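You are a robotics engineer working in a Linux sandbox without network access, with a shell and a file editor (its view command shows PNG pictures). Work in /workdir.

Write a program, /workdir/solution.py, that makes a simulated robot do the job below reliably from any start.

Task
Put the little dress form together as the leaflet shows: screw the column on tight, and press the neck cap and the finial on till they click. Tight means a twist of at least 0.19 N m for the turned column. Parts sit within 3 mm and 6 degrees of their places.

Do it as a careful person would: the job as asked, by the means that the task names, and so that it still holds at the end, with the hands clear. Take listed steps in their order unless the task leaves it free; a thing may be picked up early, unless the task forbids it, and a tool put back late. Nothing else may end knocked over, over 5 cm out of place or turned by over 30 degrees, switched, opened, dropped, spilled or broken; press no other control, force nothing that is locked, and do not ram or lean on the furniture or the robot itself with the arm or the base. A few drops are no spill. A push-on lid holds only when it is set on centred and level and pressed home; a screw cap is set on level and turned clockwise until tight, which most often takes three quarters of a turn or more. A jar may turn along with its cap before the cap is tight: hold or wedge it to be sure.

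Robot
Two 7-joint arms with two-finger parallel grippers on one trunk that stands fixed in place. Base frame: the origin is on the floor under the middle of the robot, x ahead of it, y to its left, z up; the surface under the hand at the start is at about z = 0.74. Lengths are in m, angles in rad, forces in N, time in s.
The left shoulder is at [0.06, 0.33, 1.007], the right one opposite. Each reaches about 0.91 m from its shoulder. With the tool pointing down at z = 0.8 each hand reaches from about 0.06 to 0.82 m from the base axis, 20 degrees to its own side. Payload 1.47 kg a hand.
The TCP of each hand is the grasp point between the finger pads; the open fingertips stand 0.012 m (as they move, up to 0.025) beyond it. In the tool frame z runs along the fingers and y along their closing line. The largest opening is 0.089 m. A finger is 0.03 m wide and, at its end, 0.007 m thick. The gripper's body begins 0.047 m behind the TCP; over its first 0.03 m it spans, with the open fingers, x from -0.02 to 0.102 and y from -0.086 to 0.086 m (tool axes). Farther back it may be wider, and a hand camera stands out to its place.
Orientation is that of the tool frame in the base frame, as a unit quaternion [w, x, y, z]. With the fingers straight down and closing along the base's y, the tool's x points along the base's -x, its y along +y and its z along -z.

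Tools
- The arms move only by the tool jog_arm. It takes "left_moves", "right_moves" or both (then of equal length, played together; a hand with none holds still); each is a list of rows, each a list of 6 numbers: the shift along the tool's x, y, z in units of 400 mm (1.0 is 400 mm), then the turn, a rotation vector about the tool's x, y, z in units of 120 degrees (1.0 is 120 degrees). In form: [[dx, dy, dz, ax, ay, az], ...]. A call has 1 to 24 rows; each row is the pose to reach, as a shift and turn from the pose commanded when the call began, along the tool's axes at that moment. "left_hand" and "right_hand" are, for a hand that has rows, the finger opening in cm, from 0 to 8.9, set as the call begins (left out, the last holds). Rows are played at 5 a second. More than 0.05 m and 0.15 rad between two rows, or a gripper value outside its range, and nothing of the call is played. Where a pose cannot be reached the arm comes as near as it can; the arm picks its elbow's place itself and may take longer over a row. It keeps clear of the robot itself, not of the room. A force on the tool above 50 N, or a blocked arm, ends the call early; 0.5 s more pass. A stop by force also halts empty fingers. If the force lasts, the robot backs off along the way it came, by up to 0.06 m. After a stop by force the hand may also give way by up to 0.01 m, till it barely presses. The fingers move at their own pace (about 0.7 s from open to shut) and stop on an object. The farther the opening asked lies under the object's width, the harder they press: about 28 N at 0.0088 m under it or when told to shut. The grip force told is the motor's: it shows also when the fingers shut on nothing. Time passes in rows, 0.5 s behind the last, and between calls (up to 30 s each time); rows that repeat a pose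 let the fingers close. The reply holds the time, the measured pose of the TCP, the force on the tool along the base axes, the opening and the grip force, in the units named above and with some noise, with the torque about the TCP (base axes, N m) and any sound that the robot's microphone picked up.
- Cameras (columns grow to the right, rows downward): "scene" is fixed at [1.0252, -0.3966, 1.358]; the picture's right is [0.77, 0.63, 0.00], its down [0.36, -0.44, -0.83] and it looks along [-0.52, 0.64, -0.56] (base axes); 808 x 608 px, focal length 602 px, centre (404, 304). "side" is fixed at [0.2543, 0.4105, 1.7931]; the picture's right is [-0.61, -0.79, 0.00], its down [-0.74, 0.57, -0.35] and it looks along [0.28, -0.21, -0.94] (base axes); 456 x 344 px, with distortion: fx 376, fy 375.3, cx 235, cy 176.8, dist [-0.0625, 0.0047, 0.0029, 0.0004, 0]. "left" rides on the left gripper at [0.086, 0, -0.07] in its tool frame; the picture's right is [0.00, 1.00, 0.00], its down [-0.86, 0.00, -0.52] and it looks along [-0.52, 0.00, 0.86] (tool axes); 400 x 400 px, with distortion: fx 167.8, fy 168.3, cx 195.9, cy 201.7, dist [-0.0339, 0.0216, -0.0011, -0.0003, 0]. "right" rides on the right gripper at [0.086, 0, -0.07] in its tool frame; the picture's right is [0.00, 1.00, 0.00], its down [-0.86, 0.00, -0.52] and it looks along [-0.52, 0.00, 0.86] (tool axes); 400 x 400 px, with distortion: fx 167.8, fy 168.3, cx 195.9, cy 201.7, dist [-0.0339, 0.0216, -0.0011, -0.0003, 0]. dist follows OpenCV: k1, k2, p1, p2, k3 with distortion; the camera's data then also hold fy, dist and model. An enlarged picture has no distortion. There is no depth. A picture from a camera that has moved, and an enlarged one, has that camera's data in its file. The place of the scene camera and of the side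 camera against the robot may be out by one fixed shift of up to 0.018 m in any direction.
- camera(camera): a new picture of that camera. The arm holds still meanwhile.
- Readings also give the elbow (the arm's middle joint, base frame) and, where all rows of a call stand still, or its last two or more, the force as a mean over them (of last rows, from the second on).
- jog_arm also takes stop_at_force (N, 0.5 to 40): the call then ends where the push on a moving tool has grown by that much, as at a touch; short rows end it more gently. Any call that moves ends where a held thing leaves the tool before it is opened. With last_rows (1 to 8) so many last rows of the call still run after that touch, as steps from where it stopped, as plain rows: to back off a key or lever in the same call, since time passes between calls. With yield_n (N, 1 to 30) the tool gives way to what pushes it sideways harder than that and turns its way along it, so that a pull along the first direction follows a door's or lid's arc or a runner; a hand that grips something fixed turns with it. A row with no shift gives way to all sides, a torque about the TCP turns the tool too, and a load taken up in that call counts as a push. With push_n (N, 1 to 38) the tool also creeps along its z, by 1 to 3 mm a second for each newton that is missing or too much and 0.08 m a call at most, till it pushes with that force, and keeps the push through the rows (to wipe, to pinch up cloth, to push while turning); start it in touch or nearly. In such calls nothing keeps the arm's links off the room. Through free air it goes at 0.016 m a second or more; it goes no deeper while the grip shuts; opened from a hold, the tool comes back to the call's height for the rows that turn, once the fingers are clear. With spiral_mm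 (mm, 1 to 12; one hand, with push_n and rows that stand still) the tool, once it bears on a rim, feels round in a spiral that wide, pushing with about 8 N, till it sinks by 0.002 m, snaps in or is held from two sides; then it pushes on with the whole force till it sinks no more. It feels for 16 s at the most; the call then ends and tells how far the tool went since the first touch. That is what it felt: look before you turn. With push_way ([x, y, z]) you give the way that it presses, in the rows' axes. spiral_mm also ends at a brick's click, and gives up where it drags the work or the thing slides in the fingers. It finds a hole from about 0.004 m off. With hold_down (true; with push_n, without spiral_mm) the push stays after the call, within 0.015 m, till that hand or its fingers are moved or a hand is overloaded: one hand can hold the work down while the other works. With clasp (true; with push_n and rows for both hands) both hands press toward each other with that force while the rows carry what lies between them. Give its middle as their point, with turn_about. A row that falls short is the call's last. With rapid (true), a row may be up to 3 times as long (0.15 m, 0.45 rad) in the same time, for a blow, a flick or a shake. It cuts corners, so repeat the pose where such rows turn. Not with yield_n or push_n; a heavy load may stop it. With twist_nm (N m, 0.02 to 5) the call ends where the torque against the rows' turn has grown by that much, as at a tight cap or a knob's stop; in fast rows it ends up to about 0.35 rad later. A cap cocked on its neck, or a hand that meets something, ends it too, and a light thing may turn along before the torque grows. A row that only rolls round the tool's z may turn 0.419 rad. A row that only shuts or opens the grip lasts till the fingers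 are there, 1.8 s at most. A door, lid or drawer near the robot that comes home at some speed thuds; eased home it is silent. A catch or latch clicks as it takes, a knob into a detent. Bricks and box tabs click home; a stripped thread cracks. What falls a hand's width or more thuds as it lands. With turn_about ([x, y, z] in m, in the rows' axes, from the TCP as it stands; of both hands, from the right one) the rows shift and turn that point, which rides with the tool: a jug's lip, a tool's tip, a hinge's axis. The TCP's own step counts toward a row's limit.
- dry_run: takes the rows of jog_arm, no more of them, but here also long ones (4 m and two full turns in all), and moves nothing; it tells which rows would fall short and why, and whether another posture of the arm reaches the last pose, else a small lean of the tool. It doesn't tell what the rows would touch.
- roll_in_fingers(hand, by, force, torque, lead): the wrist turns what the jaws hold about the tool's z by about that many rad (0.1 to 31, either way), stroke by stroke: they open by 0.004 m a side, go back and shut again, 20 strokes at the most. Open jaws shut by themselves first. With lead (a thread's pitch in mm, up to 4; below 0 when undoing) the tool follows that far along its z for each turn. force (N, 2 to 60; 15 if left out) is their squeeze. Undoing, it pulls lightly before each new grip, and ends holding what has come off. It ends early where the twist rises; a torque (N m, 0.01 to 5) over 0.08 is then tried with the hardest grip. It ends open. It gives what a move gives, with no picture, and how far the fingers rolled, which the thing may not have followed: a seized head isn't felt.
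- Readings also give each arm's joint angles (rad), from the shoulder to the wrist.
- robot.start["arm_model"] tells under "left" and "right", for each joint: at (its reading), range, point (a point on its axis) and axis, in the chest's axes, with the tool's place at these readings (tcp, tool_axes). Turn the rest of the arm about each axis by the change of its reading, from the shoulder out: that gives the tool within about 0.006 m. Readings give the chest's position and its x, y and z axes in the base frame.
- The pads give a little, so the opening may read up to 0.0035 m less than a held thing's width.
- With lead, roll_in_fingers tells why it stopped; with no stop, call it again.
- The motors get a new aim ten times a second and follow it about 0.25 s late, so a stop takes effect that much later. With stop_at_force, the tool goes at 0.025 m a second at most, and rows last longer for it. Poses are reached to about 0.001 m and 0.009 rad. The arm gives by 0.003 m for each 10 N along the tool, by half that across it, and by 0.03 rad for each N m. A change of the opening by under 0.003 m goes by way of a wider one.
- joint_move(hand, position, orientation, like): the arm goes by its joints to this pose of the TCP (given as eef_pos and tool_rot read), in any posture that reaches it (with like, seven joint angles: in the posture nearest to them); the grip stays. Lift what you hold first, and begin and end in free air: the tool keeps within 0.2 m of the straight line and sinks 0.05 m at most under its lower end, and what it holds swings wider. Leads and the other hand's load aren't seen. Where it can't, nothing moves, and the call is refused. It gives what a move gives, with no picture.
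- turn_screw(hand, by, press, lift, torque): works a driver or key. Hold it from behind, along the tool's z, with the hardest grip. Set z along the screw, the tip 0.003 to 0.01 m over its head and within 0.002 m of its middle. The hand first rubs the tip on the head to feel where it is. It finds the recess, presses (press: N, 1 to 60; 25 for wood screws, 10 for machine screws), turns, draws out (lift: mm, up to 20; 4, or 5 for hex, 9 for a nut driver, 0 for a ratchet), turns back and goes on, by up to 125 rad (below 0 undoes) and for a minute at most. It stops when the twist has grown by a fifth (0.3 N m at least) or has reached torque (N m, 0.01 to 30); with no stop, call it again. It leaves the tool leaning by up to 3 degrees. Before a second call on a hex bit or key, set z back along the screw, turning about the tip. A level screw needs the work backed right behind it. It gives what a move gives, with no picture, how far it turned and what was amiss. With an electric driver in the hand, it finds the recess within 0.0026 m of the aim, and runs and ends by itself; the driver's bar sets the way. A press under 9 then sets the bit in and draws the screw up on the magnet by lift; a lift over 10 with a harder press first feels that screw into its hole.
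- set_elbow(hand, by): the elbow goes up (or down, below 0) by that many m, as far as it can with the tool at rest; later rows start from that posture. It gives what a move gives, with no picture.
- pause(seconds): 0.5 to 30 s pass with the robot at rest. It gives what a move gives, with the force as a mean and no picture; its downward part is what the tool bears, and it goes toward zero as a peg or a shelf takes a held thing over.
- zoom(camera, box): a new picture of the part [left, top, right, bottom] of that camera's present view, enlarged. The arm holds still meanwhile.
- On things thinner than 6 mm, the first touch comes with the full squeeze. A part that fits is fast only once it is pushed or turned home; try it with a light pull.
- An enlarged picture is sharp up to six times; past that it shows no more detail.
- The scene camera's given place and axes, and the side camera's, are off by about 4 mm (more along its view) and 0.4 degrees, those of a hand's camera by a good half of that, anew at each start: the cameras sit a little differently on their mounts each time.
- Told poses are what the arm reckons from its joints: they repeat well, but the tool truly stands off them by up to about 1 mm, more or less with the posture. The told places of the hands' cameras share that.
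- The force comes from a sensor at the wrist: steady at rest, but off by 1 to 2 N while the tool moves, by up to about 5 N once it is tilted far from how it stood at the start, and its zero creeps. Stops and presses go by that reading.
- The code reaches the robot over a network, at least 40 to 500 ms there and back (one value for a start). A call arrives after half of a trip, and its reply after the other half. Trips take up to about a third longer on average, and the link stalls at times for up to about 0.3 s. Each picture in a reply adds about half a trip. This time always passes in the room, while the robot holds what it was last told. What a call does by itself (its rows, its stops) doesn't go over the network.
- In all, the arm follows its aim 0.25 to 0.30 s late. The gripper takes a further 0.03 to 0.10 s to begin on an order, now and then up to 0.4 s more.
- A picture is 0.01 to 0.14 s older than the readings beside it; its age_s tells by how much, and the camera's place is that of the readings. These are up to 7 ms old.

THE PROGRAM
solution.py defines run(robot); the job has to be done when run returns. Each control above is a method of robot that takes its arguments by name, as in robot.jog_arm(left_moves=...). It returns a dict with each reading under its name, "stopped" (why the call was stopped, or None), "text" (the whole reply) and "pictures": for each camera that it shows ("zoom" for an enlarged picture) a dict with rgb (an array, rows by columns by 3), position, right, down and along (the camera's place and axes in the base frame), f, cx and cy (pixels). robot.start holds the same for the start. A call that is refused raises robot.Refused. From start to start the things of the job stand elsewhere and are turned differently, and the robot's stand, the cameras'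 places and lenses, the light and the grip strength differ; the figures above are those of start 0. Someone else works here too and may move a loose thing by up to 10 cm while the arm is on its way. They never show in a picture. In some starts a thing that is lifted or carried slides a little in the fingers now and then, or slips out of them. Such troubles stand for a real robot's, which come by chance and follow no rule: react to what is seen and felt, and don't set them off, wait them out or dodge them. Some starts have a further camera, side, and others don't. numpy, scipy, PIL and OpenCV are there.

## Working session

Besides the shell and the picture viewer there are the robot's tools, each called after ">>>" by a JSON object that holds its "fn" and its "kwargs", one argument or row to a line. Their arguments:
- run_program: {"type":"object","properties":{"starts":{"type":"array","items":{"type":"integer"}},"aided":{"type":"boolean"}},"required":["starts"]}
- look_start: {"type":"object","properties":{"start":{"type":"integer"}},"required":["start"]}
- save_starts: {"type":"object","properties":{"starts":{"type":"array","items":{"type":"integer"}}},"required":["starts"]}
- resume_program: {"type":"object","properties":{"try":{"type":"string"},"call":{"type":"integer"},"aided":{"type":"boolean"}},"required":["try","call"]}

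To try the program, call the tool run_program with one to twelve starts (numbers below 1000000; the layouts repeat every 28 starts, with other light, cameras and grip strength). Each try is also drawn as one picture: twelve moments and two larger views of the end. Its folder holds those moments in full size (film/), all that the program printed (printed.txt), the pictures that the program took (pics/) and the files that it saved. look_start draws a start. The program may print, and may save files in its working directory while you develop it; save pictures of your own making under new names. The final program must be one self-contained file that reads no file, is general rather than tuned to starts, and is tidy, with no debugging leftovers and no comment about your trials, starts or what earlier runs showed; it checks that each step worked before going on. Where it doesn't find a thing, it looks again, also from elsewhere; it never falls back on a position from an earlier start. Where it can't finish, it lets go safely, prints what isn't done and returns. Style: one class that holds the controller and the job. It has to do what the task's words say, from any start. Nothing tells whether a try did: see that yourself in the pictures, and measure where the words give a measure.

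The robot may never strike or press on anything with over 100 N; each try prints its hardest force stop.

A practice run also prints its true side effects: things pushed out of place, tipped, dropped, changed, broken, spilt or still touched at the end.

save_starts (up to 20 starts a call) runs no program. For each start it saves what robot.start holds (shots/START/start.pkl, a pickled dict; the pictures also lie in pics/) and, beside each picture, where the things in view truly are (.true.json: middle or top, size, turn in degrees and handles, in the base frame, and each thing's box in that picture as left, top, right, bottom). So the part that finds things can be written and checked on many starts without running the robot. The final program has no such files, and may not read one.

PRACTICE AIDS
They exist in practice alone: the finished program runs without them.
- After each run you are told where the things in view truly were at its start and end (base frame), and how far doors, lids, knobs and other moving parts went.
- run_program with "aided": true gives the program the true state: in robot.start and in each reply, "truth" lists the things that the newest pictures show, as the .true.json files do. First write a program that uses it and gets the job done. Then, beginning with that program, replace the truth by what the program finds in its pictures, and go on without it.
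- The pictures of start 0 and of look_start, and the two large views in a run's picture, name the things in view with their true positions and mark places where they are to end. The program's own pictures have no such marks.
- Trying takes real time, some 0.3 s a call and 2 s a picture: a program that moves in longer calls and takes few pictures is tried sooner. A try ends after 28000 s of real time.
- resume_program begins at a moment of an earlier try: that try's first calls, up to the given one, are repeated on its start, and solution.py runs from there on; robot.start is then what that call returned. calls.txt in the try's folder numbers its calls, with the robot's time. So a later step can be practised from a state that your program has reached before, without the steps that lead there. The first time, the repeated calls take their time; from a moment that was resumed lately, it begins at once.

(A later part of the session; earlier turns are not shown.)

>>> {"fn": "run_program", "kwargs": {
  "starts": [136,137,138,139,140,141,142,143,144,145,146,147]
}}

```text
start 136: the program ran to its end; ended at 875 s after 517 calls; force stops 0; side effects: none; picture: runs/042_start136/film.png
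truly, at the start (base frame, m): studded foot middle [0.566, 0.05, 0.761], turned 0.0 degrees; cross foot middle [0.479, 0.256, 0.758], turned 160.0 degrees; brass rosette middle [0.7, 0.193, 0.744], turned -73.0 degrees; steel pole middle [0.612, 0.258, 0.794], turned -107.0 degrees; brass sleeve middle [0.677, 0.046, 0.751], turned 157.0 degrees; linen torso middle [0.565, -0.395, 0.815], turned -118.0 degrees; turned column middle [0.519, 0.129, 0.774], turned -47.0 degrees; neck cap middle [0.453, -0.137, 0.75], turned -149.0 degrees; brass finial middle [0.598, -0.143, 0.755], turned 91.0 degrees; stand parts board middle [0.534, 0.213, 0.755], turned -107.0 degrees; torso board middle [0.57, -0.255, 0.75], turned -90.0 degrees
truly, at the end (base frame, m): studded foot middle [0.528, -0.004, 0.761], turned 13.0 degrees; cross foot middle [0.528, -0.004, 0.751], turned 105.0 degrees; brass rosette middle [0.528, -0.005, 0.767], turned -90.0 degrees; steel pole middle [0.528, -0.004, 0.846], turned -34.0 degrees; brass sleeve middle [0.528, -0.004, 0.835], turned 160.0 degrees; linen torso middle [0.528, -0.004, 0.921], turned -167.0 degrees; turned column middle [0.528, -0.004, 0.798], turned -77.0 degrees; neck cap middle [0.528, -0.005, 0.996], turned -141.0 degrees; brass finial middle [0.528, -0.005, 1.014], turned -32.0 degrees
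Setback: the steel pole slipped out of the fingers.
Setback: the linen torso slipped out of the fingers.
Setback: the brass finial slipped out of the fingers.
Setback: there is no way to take the brass finial.
The dress form is together.

start 137: the program ran to its end; ended at 818 s after 432 calls; force stops 0; side effects: none; picture: runs/042_start137/film.png
truly, at the start (base frame, m): studded foot middle [0.576, 0.005, 0.761], turned 87.0 degrees; cross foot middle [0.709, 0.011, 0.751], turned 5.0 degrees; brass rosette middle [0.464, 0.226, 0.744], turned 101.0 degrees; steel pole middle [0.672, 0.281, 0.794], turned -90.0 degrees; brass sleeve middle [0.469, 0.02, 0.751], turned -28.0 degrees; linen torso middle [0.514, -0.156, 0.818], turned -69.0 degrees; turned column middle [0.685, 0.378, 0.766], turned -143.0 degrees; neck cap middle [0.702, -0.125, 0.75], turned -146.0 degrees; brass finial middle [0.483, -0.305, 0.755], turned 142.0 degrees; torso board middle [0.625, -0.26, 0.75], turned -87.0 degrees; stand parts board middle [0.61, 0.215, 0.755], turned -90.0 degrees
truly, at the end (base frame, m): studded foot middle [0.562, 0.012, 0.761], turned -137.0 degrees; cross foot middle [0.562, 0.012, 0.751], turned -45.0 degrees; brass rosette middle [0.562, 0.011, 0.767], turned 96.0 degrees; steel pole middle [0.563, 0.011, 0.846], turned -118.0 degrees; brass sleeve middle [0.563, 0.011, 0.835], turned -20.0 degrees; linen torso middle [0.563, 0.012, 0.921], turned -137.0 degrees; turned column middle [0.562, 0.012, 0.798], turned 162.0 degrees; neck cap middle [0.563, 0.011, 0.996], turned -129.0 degrees; brass finial middle [0.563, 0.011, 1.014], turned 171.0 degrees
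The dress form is together.

start 138: the program ran to its end; ended at 817 s after 429 calls; force stops 0; side effects: none; picture: runs/042_start138/film.png
truly, at the start (base frame, m): studded foot middle [0.481, -0.124, 0.761], turned -64.0 degrees; cross foot middle [0.7, 0.424, 0.751], turned -162.0 degrees; brass rosette middle [0.57, 0.209, 0.752], turned 87.0 degrees; steel pole middle [0.691, 0.328, 0.794], turned -88.0 degrees; brass sleeve middle [0.477, 0.265, 0.751], turned -107.0 degrees; linen torso middle [0.8, -0.15, 0.815], turned -116.0 degrees; turned column middle [0.644, -0.05, 0.766], turned -35.0 degrees; neck cap middle [0.704, 0.083, 0.75], turned -29.0 degrees; brass finial middle [0.717, -0.024, 0.755], turned -82.0 degrees; torso board middle [0.62, -0.205, 0.75], turned -90.0 degrees; stand parts board middle [0.632, 0.26, 0.755], turned -88.0 degrees
truly, at the end (base frame, m): studded foot middle [0.527, -0.093, 0.761], turned 0.0 degrees; cross foot middle [0.527, -0.093, 0.751], turned 91.0 degrees; brass rosette middle [0.526, -0.093, 0.767], turned 78.0 degrees; steel pole middle [0.527, -0.093, 0.846], turned -126.0 degrees; brass sleeve middle [0.527, -0.093, 0.835], turned -148.0 degrees; linen torso middle [0.528, -0.093, 0.921], turned 179.0 degrees; turned column middle [0.527, -0.093, 0.798], turned -48.0 degrees; neck cap middle [0.528, -0.094, 0.996], turned -53.0 degrees; brass finial middle [0.528, -0.094, 1.014], turned -92.0 degrees
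The dress form is together.

start 139: the program ran to its end; ended at 755 s after 427 calls; force stops 0; side effects: none; picture: runs/042_start139/film.png
truly, at the start (base frame, m): studded foot middle [0.593, 0.085, 0.761], turned -13.0 degrees; cross foot middle [0.694, 0.023, 0.751], turned -179.0 degrees; brass rosette middle [0.522, 0.15, 0.744], turned 45.0 degrees; steel pole middle [0.613, 0.364, 0.794], turned -92.0 degrees; brass sleeve middle [0.391, 0.074, 0.751], turned -172.0 degrees; linen torso middle [0.508, -0.065, 0.815], turned 19.0 degrees; turned column middle [0.697, 0.308, 0.766], turned -38.0 degrees; neck cap middle [0.503, -0.232, 0.758], turned 39.0 degrees; brass finial middle [0.641, -0.085, 0.755], turned 4.0 degrees; stand parts board middle [0.549, 0.3, 0.755], turned -92.0 degrees; torso board middle [0.572, -0.228, 0.75], turned -83.0 degrees
truly, at the end (base frame, m): studded foot middle [0.505, 0.084, 0.761], turned 27.0 degrees; cross foot middle [0.505, 0.084, 0.751], turned -60.0 degrees; brass rosette middle [0.505, 0.084, 0.767], turned 109.0 degrees; steel pole middle [0.505, 0.084, 0.846], turned -129.0 degrees; brass sleeve middle [0.505, 0.084, 0.835], turned -163.0 degrees; linen torso middle [0.505, 0.084, 0.921], turned 27.0 degrees; turned column middle [0.505, 0.084, 0.798], turned -92.0 degrees; neck cap middle [0.547, 0.067, 0.754], turned -77.0 degrees; brass finial middle [0.641, -0.085, 0.755], turned 4.0 degrees
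Setback: the brass rosette is not where it was seen.
Setback: the neck cap slipped out of the fingers.
Setback: there is no way to take the neck cap.
Setback: there is no way to take the neck cap.
Setback: there is no way to take the neck cap.
Setback: there is no way to take the neck cap.
Setback: there is no way to take the neck cap.
Setback: there is no way to take the neck cap.
Not done: neck cap, brass finial.

start 140: the program ran to its end; ended at 749 s after 454 calls; force stops 0; side effects: none; picture: runs/042_start140/film.png
truly, at the start (base frame, m): studded foot middle [0.681, 0.013, 0.761], turned 43.0 degrees; cross foot middle [0.438, 0.033, 0.751], turned -139.0 degrees; brass rosette middle [0.65, 0.372, 0.751], turned -21.0 degrees; steel pole middle [0.609, 0.341, 0.794], turned -92.0 degrees; brass sleeve middle [0.473, 0.124, 0.751], turned 74.0 degrees; linen torso middle [0.596, -0.116, 0.823], turned 106.0 degrees; turned column middle [0.487, 0.437, 0.766], turned 79.0 degrees; neck cap middle [0.717, -0.109, 0.75], turned -139.0 degrees; brass finial middle [0.526, 0.024, 0.755], turned 125.0 degrees; stand parts board middle [0.544, 0.278, 0.755], turned -92.0 degrees; torso board middle [0.538, -0.185, 0.75], turned -106.0 degrees; leaflet middle [0.826, 0.339, 0.873], turned -78.0 degrees
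truly, at the end (base frame, m): studded foot middle [0.64, 0.124, 0.761], turned 61.0 degrees; cross foot middle [0.64, 0.124, 0.751], turned 151.0 degrees; brass rosette middle [0.641, 0.125, 0.767], turned -52.0 degrees; steel pole middle [0.641, 0.124, 0.846], turned -111.0 degrees; brass sleeve middle [0.641, 0.124, 0.835], turned 81.0 degrees; linen torso middle [0.641, 0.123, 0.921], turned 61.0 degrees; turned column middle [0.64, 0.124, 0.798], turned 41.0 degrees; neck cap middle [0.64, 0.124, 0.996], turned -122.0 degrees; brass finial middle [0.64, 0.124, 1.014], turned 141.0 degrees
Setback: the linen torso was in the way of the studded foot.
The dress form is together.

start 141: the program ran to its end; ended at 1104 s after 593 calls; force stops 0; side effects: none; picture: runs/042_start141/film.png
truly, at the start (base frame, m): studded foot middle [0.452, -0.054, 0.761], turned 25.0 degrees; cross foot middle [0.642, -0.062, 0.751], turned 177.0 degrees; brass rosette middle [0.565, 0.023, 0.744], turned -131.0 degrees; steel pole middle [0.655, 0.347, 0.794], turned -96.0 degrees; brass sleeve middle [0.568, 0.12, 0.751], turned -89.0 degrees; linen torso middle [0.684, 0.011, 0.815], turned -76.0 degrees; turned column middle [0.411, 0.043, 0.766], turned 62.0 degrees; neck cap middle [0.567, -0.346, 0.75], turned -97.0 degrees; brass finial middle [0.503, 0.03, 0.755], turned 28.0 degrees; torso board middle [0.559, -0.213, 0.75], turned -91.0 degrees; stand parts board middle [0.586, 0.287, 0.755], turned -96.0 degrees
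truly, at the end (base frame, m): studded foot middle [0.48, 0.117, 0.761], turned -96.0 degrees; cross foot middle [0.48, 0.117, 0.751], turned 174.0 degrees; brass rosette middle [0.479, 0.118, 0.767], turned -113.0 degrees; steel pole middle [0.655, 0.347, 0.794], turned -96.0 degrees; brass sleeve middle [0.573, 0.119, 0.751], turned -84.0 degrees; linen torso middle [0.684, 0.011, 0.815], turned -76.0 degrees; turned column middle [0.48, 0.117, 0.802], turned 68.0 degrees; neck cap middle [0.567, -0.346, 0.75], turned -97.0 degrees; brass finial middle [0.503, 0.03, 0.755], turned 28.0 degrees
Setback: the stand is not as it was left.
Setback: the turned column is not where it was seen.
Setback: the turned column is not where it was seen.
Setback: the turned column is not where it was seen.
Setback: the turned column is not where it was seen.
Setback: there is no way to take the neck cap.
Setback: there is no way to take the neck cap.
Setback: there is no way to take the neck cap.
Not done: screwing the column tight, turned column, steel pole, brass sleeve, linen torso, neck cap, brass finial.

start 142: the program ran to its end; ended at 710 s after 432 calls; force stops 0; side effects: none; picture: runs/042_start142/film.png
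truly, at the start (base frame, m): studded foot middle [0.48, -0.235, 0.761], turned -100.0 degrees; cross foot middle [0.507, 0.195, 0.759], turned -110.0 degrees; brass rosette middle [0.609, -0.09, 0.744], turned -138.0 degrees; steel pole middle [0.671, 0.163, 0.794], turned -121.0 degrees; brass sleeve middle [0.751, -0.022, 0.751], turned -35.0 degrees; linen torso middle [0.742, -0.186, 0.815], turned -106.0 degrees; turned column middle [0.497, -0.087, 0.766], turned -85.0 degrees; neck cap middle [0.576, -0.277, 0.758], turned 98.0 degrees; brass finial middle [0.749, -0.372, 0.755], turned 136.0 degrees; stand parts board middle [0.585, 0.137, 0.755], turned -121.0 degrees; torso board middle [0.605, -0.338, 0.75], turned -92.0 degrees
truly, at the end (base frame, m): studded foot middle [0.53, -0.028, 0.761], turned -167.0 degrees; cross foot middle [0.529, -0.028, 0.751], turned 105.0 degrees; brass rosette middle [0.53, -0.028, 0.767], turned -125.0 degrees; steel pole middle [0.53, -0.028, 0.846], turned -130.0 degrees; brass sleeve middle [0.53, -0.028, 0.835], turned -23.0 degrees; linen torso middle [0.531, -0.028, 0.921], turned -167.0 degrees; turned column middle [0.53, -0.028, 0.798], turned -138.0 degrees; neck cap middle [0.531, -0.029, 0.996], turned 114.0 degrees; brass finial middle [0.531, -0.029, 1.014], turned 37.0 degrees
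Setback: the fingers did not close on the brass finial as they should.
Setback: the brass finial is not where it was seen.
The dress form is together.

start 143: the program ran to its end; ended at 844 s after 461 calls; force stops 0; side effects: none; picture: runs/042_start143/film.png
truly, at the start (base frame, m): studded foot middle [0.516, -0.068, 0.761], turned 25.0 degrees; cross foot middle [0.57, 0.042, 0.751], turned -164.0 degrees; brass rosette middle [0.684, 0.021, 0.744], turned -63.0 degrees; steel pole middle [0.691, 0.271, 0.794], turned -90.0 degrees; brass sleeve middle [0.729, 0.378, 0.751], turned -128.0 degrees; linen torso middle [0.595, -0.424, 0.815], turned -117.0 degrees; turned column middle [0.457, 0.112, 0.766], turned 57.0 degrees; neck cap middle [0.589, -0.15, 0.75], turned 119.0 degrees; brass finial middle [0.526, -0.332, 0.755], turned 99.0 degrees; torso board middle [0.62, -0.255, 0.75], turned -90.0 degrees; stand parts board middle [0.628, 0.206, 0.755], turned -90.0 degrees
truly, at the end (base frame, m): studded foot middle [0.56, 0.004, 0.761], turned 27.0 degrees; cross foot middle [0.56, 0.004, 0.751], turned 120.0 degrees; brass rosette middle [0.56, 0.004, 0.767], turned -60.0 degrees; steel pole middle [0.561, 0.004, 0.846], turned -109.0 degrees; brass sleeve middle [0.56, 0.004, 0.835], turned -171.0 degrees; linen torso middle [0.561, 0.005, 0.921], turned -152.0 degrees; turned column middle [0.56, 0.004, 0.798], turned 35.0 degrees; neck cap middle [0.561, 0.004, 0.996], turned -126.0 degrees; brass finial middle [0.561, 0.004, 1.014], turned 128.0 degrees
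Setback: the cross foot is not where it was seen.
The dress form is together.

start 144: the program ran to its end; ended at 1185 s after 814 calls; force stops 0; side effects: df sleeve on the floor; picture: runs/042_start144/film.png
truly, at the start (base frame, m): studded foot middle [0.636, 0.062, 0.761], turned 68.0 degrees; cross foot middle [0.699, 0.229, 0.758], turned 86.0 degrees; brass rosette middle [0.629, 0.374, 0.751], turned -51.0 degrees; steel pole middle [0.679, 0.341, 0.794], turned -84.0 degrees; brass sleeve middle [0.474, 0.241, 0.751], turned 88.0 degrees; linen torso middle [0.622, -0.374, 0.815], turned 116.0 degrees; turned column middle [0.634, 0.261, 0.774], turned -168.0 degrees; neck cap middle [0.723, -0.217, 0.75], turned -40.0 degrees; brass finial middle [0.641, -0.086, 0.755], turned -80.0 degrees; stand parts board middle [0.625, 0.268, 0.755], turned -84.0 degrees; torso board middle [0.62, -0.205, 0.75], turned -90.0 degrees; leaflet middle [0.904, 0.357, 0.873], turned -74.0 degrees
truly, at the end (base frame, m): studded foot middle [0.536, 0.036, 0.761], turned -153.0 degrees; cross foot middle [0.536, 0.036, 0.751], turned -61.0 degrees; brass rosette middle [0.537, 0.035, 0.767], turned -127.0 degrees; steel pole middle [0.536, 0.036, 0.846], turned -112.0 degrees; brass sleeve middle [-0.318, 0.078, 0.009], turned 72.0 degrees; linen torso middle [0.622, -0.374, 0.815], turned 116.0 degrees; turned column middle [0.536, 0.036, 0.798], turned 140.0 degrees; neck cap middle [0.723, -0.217, 0.75], turned -40.0 degrees; brass finial middle [0.641, -0.086, 0.755], turned -80.0 degrees
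Setback: the brass rosette slipped out of the fingers.
Setback: the brass sleeve is not where it was seen.
Setback: the brass sleeve slipped out of the fingers.
Setback: the brass sleeve is nowhere to be seen.
Setback: the brass sleeve is nowhere to be seen.
Setback: the brass sleeve is nowhere to be seen.
Setback: the brass sleeve is nowhere to be seen.
Setback: the brass sleeve is nowhere to be seen.
Setback: the brass sleeve is nowhere to be seen.
Not done: brass sleeve, linen torso, neck cap, brass finial.

start 145: the program ran to its end; ended at 825 s after 473 calls; force stops 0; side effects: none; picture: runs/042_start145/film.png
truly, at the start (base frame, m): studded foot middle [0.801, 0.021, 0.761], turned -176.0 degrees; cross foot middle [0.568, 0.271, 0.759], turned -41.0 degrees; brass rosette middle [0.501, 0.063, 0.744], turned 75.0 degrees; steel pole middle [0.684, 0.35, 0.794], turned -90.0 degrees; brass sleeve middle [0.685, 0.437, 0.751], turned 72.0 degrees; linen torso middle [0.625, 0.067, 0.815], turned 44.0 degrees; turned column middle [0.466, 0.313, 0.766], turned 106.0 degrees; neck cap middle [0.749, -0.184, 0.75], turned -88.0 degrees; brass finial middle [0.529, -0.102, 0.755], turned 172.0 degrees; stand parts board middle [0.622, 0.284, 0.755], turned -90.0 degrees; torso board middle [0.592, -0.188, 0.75], turned -84.0 degrees
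truly, at the end (base frame, m): studded foot middle [0.577, 0.017, 0.761], turned -166.0 degrees; cross foot middle [0.577, 0.017, 0.751], turned -75.0 degrees; brass rosette middle [0.576, 0.017, 0.767], turned 65.0 degrees; steel pole middle [0.576, 0.017, 0.846], turned -123.0 degrees; brass sleeve middle [0.577, 0.017, 0.835], turned 29.0 degrees; linen torso middle [0.577, 0.017, 0.921], turned 14.0 degrees; turned column middle [0.577, 0.017, 0.798], turned -59.0 degrees; neck cap middle [0.576, 0.018, 0.996], turned -72.0 degrees; brass finial middle [0.576, 0.018, 1.014], turned -179.0 degrees
Setback: the turned column slipped out of the fingers.
The dress form is together.

start 146: the program ran to its end; ended at 890 s after 533 calls; force stops 0; side effects: none; picture: runs/042_start146/film.png
truly, at the start (base frame, m): studded foot middle [0.645, -0.113, 0.761], turned -88.0 degrees; cross foot middle [0.543, -0.075, 0.751], turned -172.0 degrees; brass rosette middle [0.662, 0.258, 0.744], turned 165.0 degrees; steel pole middle [0.66, 0.177, 0.794], turned -91.0 degrees; brass sleeve middle [0.59, -0.135, 0.751], turned 75.0 degrees; linen torso middle [0.517, -0.187, 0.815], turned 108.0 degrees; turned column middle [0.579, 0.21, 0.774], turned -125.0 degrees; neck cap middle [0.685, -0.448, 0.75], turned 0.0 degrees; brass finial middle [0.696, -0.166, 0.755], turned 136.0 degrees; stand parts board middle [0.597, 0.112, 0.755], turned -91.0 degrees; torso board middle [0.595, -0.378, 0.75], turned -86.0 degrees
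truly, at the end (base frame, m): studded foot middle [0.544, -0.052, 0.761], turned -138.0 degrees; cross foot middle [0.544, -0.052, 0.751], turned 134.0 degrees; brass rosette middle [0.544, -0.052, 0.767], turned 94.0 degrees; steel pole middle [0.544, -0.052, 0.846], turned -125.0 degrees; brass sleeve middle [0.544, -0.052, 0.835], turned 27.0 degrees; linen torso middle [0.545, -0.052, 0.921], turned 42.0 degrees; turned column middle [0.544, -0.052, 0.798], turned -179.0 degrees; neck cap middle [0.545, -0.052, 0.996], turned 27.0 degrees; brass finial middle [0.545, -0.052, 1.014], turned 154.0 degrees
Setback: the cross foot slipped out of the fingers.
Setback: the cross foot slipped out of the fingers.
Setback: the cross foot slipped out of the fingers.
Setback: the cross foot slipped out of the fingers.
The dress form is together.

start 147: the program ran to its end; ended at 1010 s after 547 calls; force stops 0; side effects: none; picture: runs/042_start147/film.png
truly, at the start (base frame, m): studded foot middle [0.734, 0.031, 0.761], turned -9.0 degrees; cross foot middle [0.513, 0.373, 0.751], turned 38.0 degrees; brass rosette middle [0.659, -0.049, 0.744], turned -63.0 degrees; steel pole middle [0.674, 0.333, 0.794], turned -88.0 degrees; brass sleeve middle [0.459, 0.15, 0.751], turned 82.0 degrees; linen torso middle [0.503, 0.08, 0.815], turned -158.0 degrees; turned column middle [0.598, 0.252, 0.774], turned 89.0 degrees; neck cap middle [0.603, 0.008, 0.75], turned -19.0 degrees; brass finial middle [0.603, -0.166, 0.763], turned -39.0 degrees; torso board middle [0.612, -0.19, 0.75], turned -101.0 degrees; stand parts board middle [0.615, 0.265, 0.755], turned -88.0 degrees
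truly, at the end (base frame, m): studded foot middle [0.513, 0.052, 0.761], turned 44.0 degrees; cross foot middle [0.512, 0.051, 0.751], turned -46.0 degrees; brass rosette middle [0.513, 0.051, 0.767], turned -59.0 degrees; steel pole middle [0.513, 0.051, 0.846], turned -132.0 degrees; brass sleeve middle [0.513, 0.051, 0.835], turned 140.0 degrees; linen torso middle [0.513, 0.051, 0.921], turned -135.0 degrees; turned column middle [0.513, 0.052, 0.798], turned 32.0 degrees; neck cap middle [0.513, 0.051, 0.996], turned 54.0 degrees; brass finial middle [0.513, 0.051, 1.014], turned 71.0 degrees
Setback: the brass rosette slipped out of the fingers.
Setback: the turned column slipped out of the fingers.
Setback: the turned column is not where it was seen.
Setback: the brass finial slipped out of the fingers.
The dress form is together.
```

View /workdir/runs/042_start141/film.png

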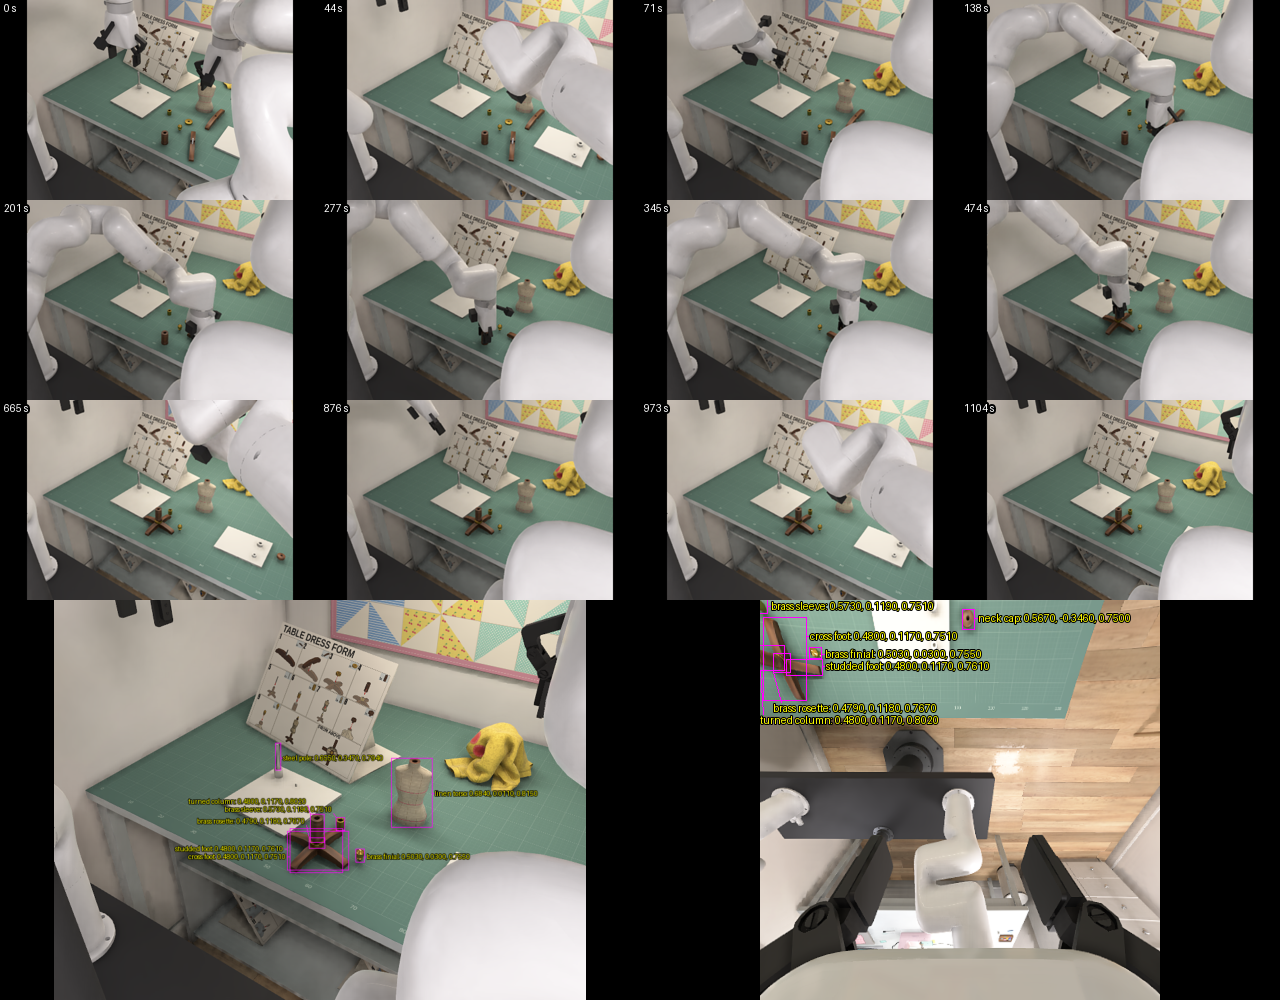

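```bash
cd /workdir && cat tmp/last.py; ls runs/042_start141/pics | wc -l; ls runs/042_start141/pics | grep png | tr '\n' ' ' | cut -c1-2500; head -3 runs/042_start141/calls.txt | cut -c1-200; sed -n 120,200p dev.py
```

```text
import sys,glob,cv2,numpy as np
d,a,b=sys.argv[1],int(sys.argv[2]),int(sys.argv[3]); fs=[f for f in sorted(glob.glob(d+'/pics/*_zoom.png'),key=lambda f:int(f.split('/')[-1].split('_')[0])) if a<=int(f.split('/')[-1].split('_')[0])<=b]
S=int(sys.argv[4]) if len(sys.argv)>4 else 256; n=1536//S
ims=[cv2.putText(cv2.resize(cv2.imread(f),(S,S),interpolation=cv2.INTER_AREA),f.split('/')[-1].split('_')[0],(3,16),0,0.6,(0,0,255),2) for f in fs]
ims+=[np.zeros_like(ims[0])]*(-len(ims)%n)
cv2.imwrite('/workdir/tmp/last.png',np.vstack([np.hstack(ims[i:i+n]) for i in range(0,len(ims),n)]))
382
000_left.png 000_right.png 000_scene.png 000_side.png 015_zoom.png 016_zoom.png 020_zoom.png 021_zoom.png 022_zoom.png 023_zoom.png 028_zoom.png 029_zoom.png 030_zoom.png 031_zoom.png 043_zoom.png 044_zoom.png 048_zoom.png 049_zoom.png 050_zoom.png 051_zoom.png 056_zoom.png 057_zoom.png 058_zoom.png 059_zoom.png 065_zoom.png 069_zoom.png 081_zoom.png 085_zoom.png 093_zoom.png 100_zoom.png 103_zoom.png 115_zoom.png 118_zoom.png 122_zoom.png 130_zoom.png 134_zoom.png 139_zoom.png 150_zoom.png 154_zoom.png 158_zoom.png 166_zoom.png 170_zoom.png 173_zoom.png 184_zoom.png 187_zoom.png 192_zoom.png 240_zoom.png 243_zoom.png 247_zoom.png 251_zoom.png 255_zoom.png 258_zoom.png 264_zoom.png 267_zoom.png 272_zoom.png 276_zoom.png 282_zoom.png 287_zoom.png 295_zoom.png 302_zoom.png 319_zoom.png 323_zoom.png 331_zoom.png 334_zoom.png 335_zoom.png 336_zoom.png 337_zoom.png 342_zoom.png 343_zoom.png 344_zoom.png 345_zoom.png 350_zoom.png 351_zoom.png 353_zoom.png 354_zoom.png 358_zoom.png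 359_zoom.png 360_zoom.png 361_zoom.png 373_zoom.png 380_zoom.png 385_zoom.png 386_zoom.png 387_zoom.png 388_zoom.png 392_zoom.png 393_zoom.png 394_zoom.png 395_zoom.png 400_zoom.png 401_zoom.png 402_zoom.png 403_zoom.png 407_zoom.png 408_zoom.png 409_zoom.png 410_zoom.png 421_zoom.png 428_zoom.png 431_zoom.png 433_zoom.png 434_zoom.png 435_zoom.png 439_zoom.png 440_zoom.png 441_zoom.png 442_zoom.png 447_zoom.png 448_zoom.png 449_zoom.png 450_zoom.png 454_zoom.png 455_zoom.png 456_zoom.png 457_zoom.png 469_zoom.png 476_zoom.png 480_zoom.png 481_zoom.png 482_zoom.png 484_zoom.png 489_zoom.png 490_zoom.png 491_zoom.png 492_zoom.png 497_zoom.png 498_zoom.png 499_zoom.png 500_zoom.png 504_zoom.png 505_zoom.png 506_zoom.png 507_zoom.png 512_zoom.png 513_zoom.png 514_zoom.png 515_zoom.png 520_zoom.png 521_zoom.png 522_zoom.png 523_zoom.png 527_zoom.png 528_zoom.png 529_zoom.png 530_zoom.png 537_zoom.png 538_zoom.png 539_zoom.png 540_zoom.png 546_zoom.png 547_zoom.png 548_zoom.png 549_zoom.png 553_zoom.png 554_zoom.png 555_zoom.png 556_zoom.png 565_zoom.png 569_zoom.png 570_zoom.png 571_zoom.png 572_zoom.png 577_zoom.png 578_zoom.png 579_zoom.png 580_zoom.png 585_zoom.png 586_zoom.png 587_zoom.png 588_zoom.png 593_zoom.png 594_zoom.png 595_zoom.png 596_zoom.png 606_zoom.png 610_zoom.png 611_zoom.png 612_zoom.png 613_zoom.png 617_zoom.png 618_zoom.png 619_zoom.png 620_zoom.png 629_zoom.png 630_zoom.png 631_zoom.png 632_zoom.png 636_zoom.png 637_zoom.png 638_zoom.png 639_zoom.png 
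1 2.1 s joint_move
2 4.1 s joint_move
3 9.4 s jog_arm
    for h,(e,m) in d['cams'].items(): j.cameras[h].mount,j.cameras[h].mat=e,m
    j.tight=d.get('tight',j.placed>4); j.T=d['truth']; j.n=int(f.rsplit('/',1)[1][1:4]); return j
def rebuilt(robot,start,site,yaw,placed,cls=Dev):
    now=robot.start; robot.start=pickle.load(open(f'/workdir/shots/{start}/start.pkl','rb')); j=cls(robot); J.print=j.log
    j.readings.update(now); j.site=frame((*site,TABLE),turn(Z*yaw*DEG))
    for p in j.parts[:placed]: p.pose=j.seat_of(p,yaw*DEG+np.pi/2*(p is j.parts[1])); j.placed+=1
    j.tight=placed>4; keep=j.parts[4].pose; views,wide=[],[]
    j.hand=next((h for h in SIDES if not j.resting(h)),'left')
    for hand in j.hands():
        j.use(hand); wide.append(j.calibrate()); views+=j.overview(SURVEYS[0])
    j.find_fixtures(views,wide)
    if placed>4: j.parts[4].pose=keep
    j.detect(views,[i for i in j.parts[placed:] if i.stuff!='steel']); return j
```

```bash
cd /workdir && python tmp/last.py runs/042_start141 236 332 256; sed -n 205,300p runs/042_start141/calls.txt | awk '{printf "%s:%s:%s ",$1,$2,$4}'
```

```text
205:365.9:jog_arm 206:367.4:jog_arm 207:367.8:zoom 208:370.1:jog_arm 209:372.6:jog_arm 210:372.9:zoom 211:376.6:jog_arm 212:378.3:jog_arm 213:380.6:jog_arm 214:380.9:zoom 215:383.2:jog_arm 216:385.6:jog_arm 217:386.1:zoom 218:388.8:jog_arm 219:390.5:jog_arm 220:392.8:jog_arm 221:393.1:zoom 222:395.5:jog_arm 223:398.2:jog_arm 224:398.6:zoom 225:400.5:jog_arm 226:403.9:jog_arm 227:405.8:jog_arm 228:408.2:jog_arm 229:408.5:zoom 230:410.8:jog_arm 231:414.5:jog_arm 232:414.9:zoom 233:418.6:jog_arm 234:420.1:joint_move 235:421.6:jog_arm 236:424.1:jog_arm 237:424.4:zoom 238:426.7:jog_arm 239:429.0:jog_arm 240:429.4:zoom 241:435.4:jog_arm 242:436.9:joint_move 243:438.4:jog_arm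 244:440.0:jog_arm 245:442.3:jog_arm 246:442.7:zoom 247:444.9:jog_arm 248:450.3:jog_arm 249:451.7:jog_arm 250:452.1:zoom 251:454.1:jog_arm 252:455.8:joint_move 253:458.7:jog_arm 254:460.3:joint_move 255:462.4:jog_arm 256:464.0:jog_arm 257:465.6:jog_arm 258:465.9:zoom 259:468.4:jog_arm 260:470.0:joint_move 261:471.5:jog_arm 262:472.9:jog_arm 263:474.4:jog_arm 264:474.8:zoom 265:478.0:jog_arm 266:479.5:jog_arm 267:481.1:jog_arm 268:482.6:jog_arm 269:484.3:jog_arm 270:487.6:jog_arm 271:489.1:jog_arm 272:491.5:jog_arm 273:493.3:jog_arm 274:495.2:pause 275:497.0:joint_move 276:498.8:jog_arm 277:500.5:jog_arm 278:502.5:joint_move 279:504.2:jog_arm 280:504.6:zoom 281:510.8:jog_arm 282:512.5:joint_move 283:514.5:jog_arm 284:514.9:zoom 285:516.8:jog_arm 286:519.3:jog_arm 287:521.0:jog_arm 288:522.8:pause 289:524.7:jog_arm 290:529.2:jog_arm 291:529.6:zoom 292:532.0:jog_arm 293:534.3:jog_arm 294:534.7:zoom 295:535.3:zoom 296:535.8:zoom 297:536.3:zoom 298:538.3:joint_move 299:540.8:jog_arm 300:542.7:joint_move 
```

View /workdir/tmp/last.png

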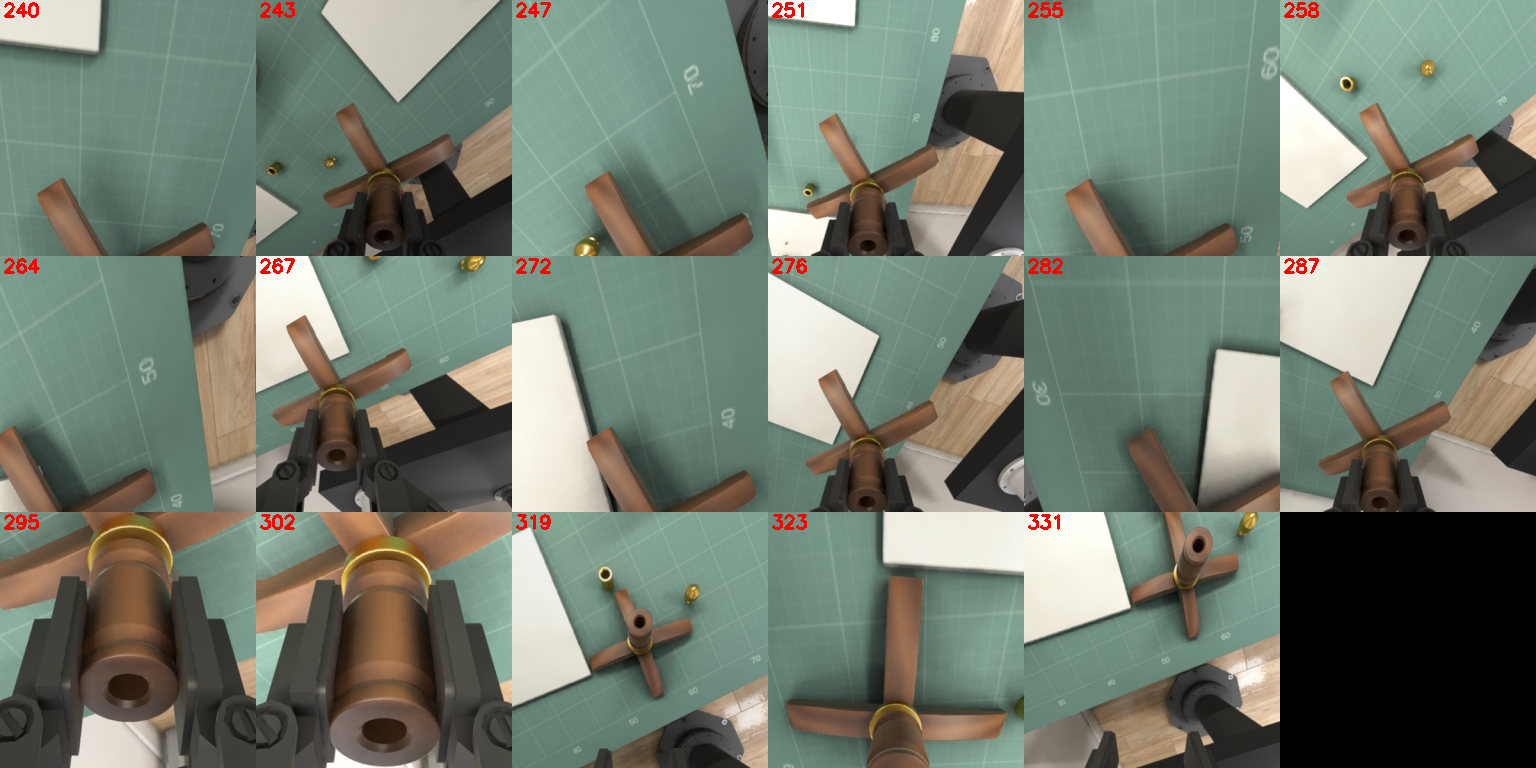

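```bash
cd /workdir && python tmp/last.py runs/042_start141 168 200 384; sed -n 150,206p runs/042_start141/calls.txt | awk '{printf "%s:%s:%s ",$1,$2,$4}'; ls runs/042_start141; cat runs/042_start141/pics/192_zoom.json; grep -n "feel\|seated\|plan turcol" runs/029_start1*/log.txt | grep -A4 "plan turcol.*seat" | head -60 | cut -c1-170
```

```text
150:275.4:jog_arm 151:277.0:jog_arm 152:278.4:jog_arm 153:280.1:jog_arm 154:281.4:jog_arm 155:283.4:jog_arm 156:283.7:zoom 157:286.0:jog_arm 158:288.8:jog_arm 159:289.1:zoom 160:290.9:jog_arm 161:293.4:jog_arm 162:295.5:jog_arm 163:295.8:zoom 164:298.1:jog_arm 165:299.6:jog_arm 166:301.2:jog_arm 167:303.0:jog_arm 168:304.5:jog_arm 169:306.1:jog_arm 170:308.1:jog_arm 171:309.6:jog_arm 172:311.1:jog_arm 173:313.0:jog_arm 174:314.5:jog_arm 175:316.1:jog_arm 176:318.0:jog_arm 177:319.5:jog_arm 178:321.0:jog_arm 179:322.6:jog_arm 180:324.1:jog_arm 181:325.9:jog_arm 182:327.4:jog_arm 183:328.9:jog_arm 184:330.4:jog_arm 185:332.0:jog_arm 186:333.9:jog_arm 187:335.5:jog_arm 188:337.0:jog_arm 189:338.5:jog_arm 190:340.0:jog_arm 191:342.0:jog_arm 192:343.5:jog_arm 193:345.1:jog_arm 194:346.6:jog_arm 195:348.1:jog_arm 196:350.0:jog_arm 197:351.5:jog_arm 198:353.0:jog_arm 199:354.5:jog_arm 200:356.0:jog_arm 201:358.0:jog_arm 202:359.5:jog_arm 203:361.2:jog_arm 204:363.9:jog_arm 205:365.9:jog_arm 206:367.4:jog_arm calls.txt
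film
film.png
pics
printed.txt
solution.py
{"position": [0.5418, -0.1439, 0.9082], "right": [-0.7077, -0.7065, -0.0032], "down": [-0.603, 0.6017, 0.5237], "along": [-0.3681, 0.3726, -0.8518], "f": 418.9, "cx": 184.2, "cy": 150.5, "age_s": 0.038}runs/029_start14/log.txt:57:150 t211 plan turcol left seat c0.5 tilt0 roll-1 tip [0.0 0.0 20.0] cpu1
runs/029_start14/log.txt:59:153 t215 plan turcol left seat c0.5 tilt0 roll-1 tip [0.0 0.0 20.0] cpu0
runs/029_start14/log.txt:67:179 t251   feel 4 True above3.9 off [-0.1 0.3] F [0.  0.2 0.4]
runs/029_start14/log.txt:123:292 t474   feel 4 True above-0.3 off [0.1 0.6] F [0.  0.3 0.6]
runs/029_start14/log.txt:125:295 t476   seated stepol e[1.2 -0.1 0.8] t0.1/0 z [0.8, 0.892]
runs/029_start14/log.txt:137:325 t521   feel 4 True above-0.6 off [0.5 0.1] F [0.1 0.3 1.3]
--
runs/029_start17/log.txt:49:116 t181 plan turcol right seat c1.0 tilt7 roll4 tip [-1.4 0.0 20.1] cpu1
runs/029_start17/log.txt:52:124 t198 plan turcol right seat c0.7 tilt8 roll-1 tip [-1.4 0.0 20.1] cpu0
runs/029_start17/log.txt:59:147 t229   feel 4 True above4.5 off [0.5 -0.0] F [0.3 0.  0.3]
runs/029_start17/log.txt:117:267 t458   feel 4 True above0.2 off [-0.5 -0.2] F [0.7 0.1 0.5]
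runs/029_start17/log.txt:119:270 t460   seated stepol e[-0.3 -0.2 -0.1] t0.1/0 z [0.8, 0.892]
runs/029_start17/log.txt:129:298 t502   feel 4 True above-0.6 off [0.8 -0.4] F [0.2 0.8 0.7]
--
runs/029_start18/log.txt:57:143 t232 plan turcol left seat c0.9 tilt8 roll-11 tip [-1.4 0.0 20.1] cpu1
runs/029_start18/log.txt:59:146 t237 plan turcol left seat c0.9 tilt8 roll-11 tip [-1.4 0.0 20.1] cpu0
runs/029_start18/log.txt:65:169 t272   feel 4 True above4.0 off [-0.0 -0.6] F [ 0.4 -0.1  0.1]
runs/029_start18/log.txt:122:286 t507   feel 4 True above-0.5 off [-0.2 -0.0] F [ 0.3 -0.1  0.1]
runs/029_start18/log.txt:124:289 t510   seated stepol e[0.5 -0.3 0.2] t0.0/0 z [0.8, 0.892]
runs/029_start18/log.txt:136:318 t560   feel 4 True above-0.6 off [-0.3 -0.2] F [ 0.   0.1 -0.2]
--
runs/029_start19/log.txt:58:141 t268 plan turcol left seat c0.5 tilt0 roll-2 tip [0.0 0.0 20.0] cpu1
runs/029_start19/log.txt:60:145 t276 plan turcol left seat c0.5 tilt0 roll1 tip [0.0 0.0 20.0] cpu0
runs/029_start19/log.txt:67:170 t319   feel 4 True above6.9 off [1.1 -0.2] F [-0.6  0.2 -1.5]
runs/029_start19/log.txt:68:175 t327   feel 4 True above4.0 off [2.0 -1.3] F [-0.4  0.1  0. ]
runs/029_start19/log.txt:127:295 t594   feel 4 True above0.4 off [-0.1 -0.4] F [-0.4  0.1 -0.2]
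runs/029_start19/log.txt:129:298 t597   seated stepol e[0.3 -0.1 0.1] t0.1/0 z [0.8, 0.892]
```

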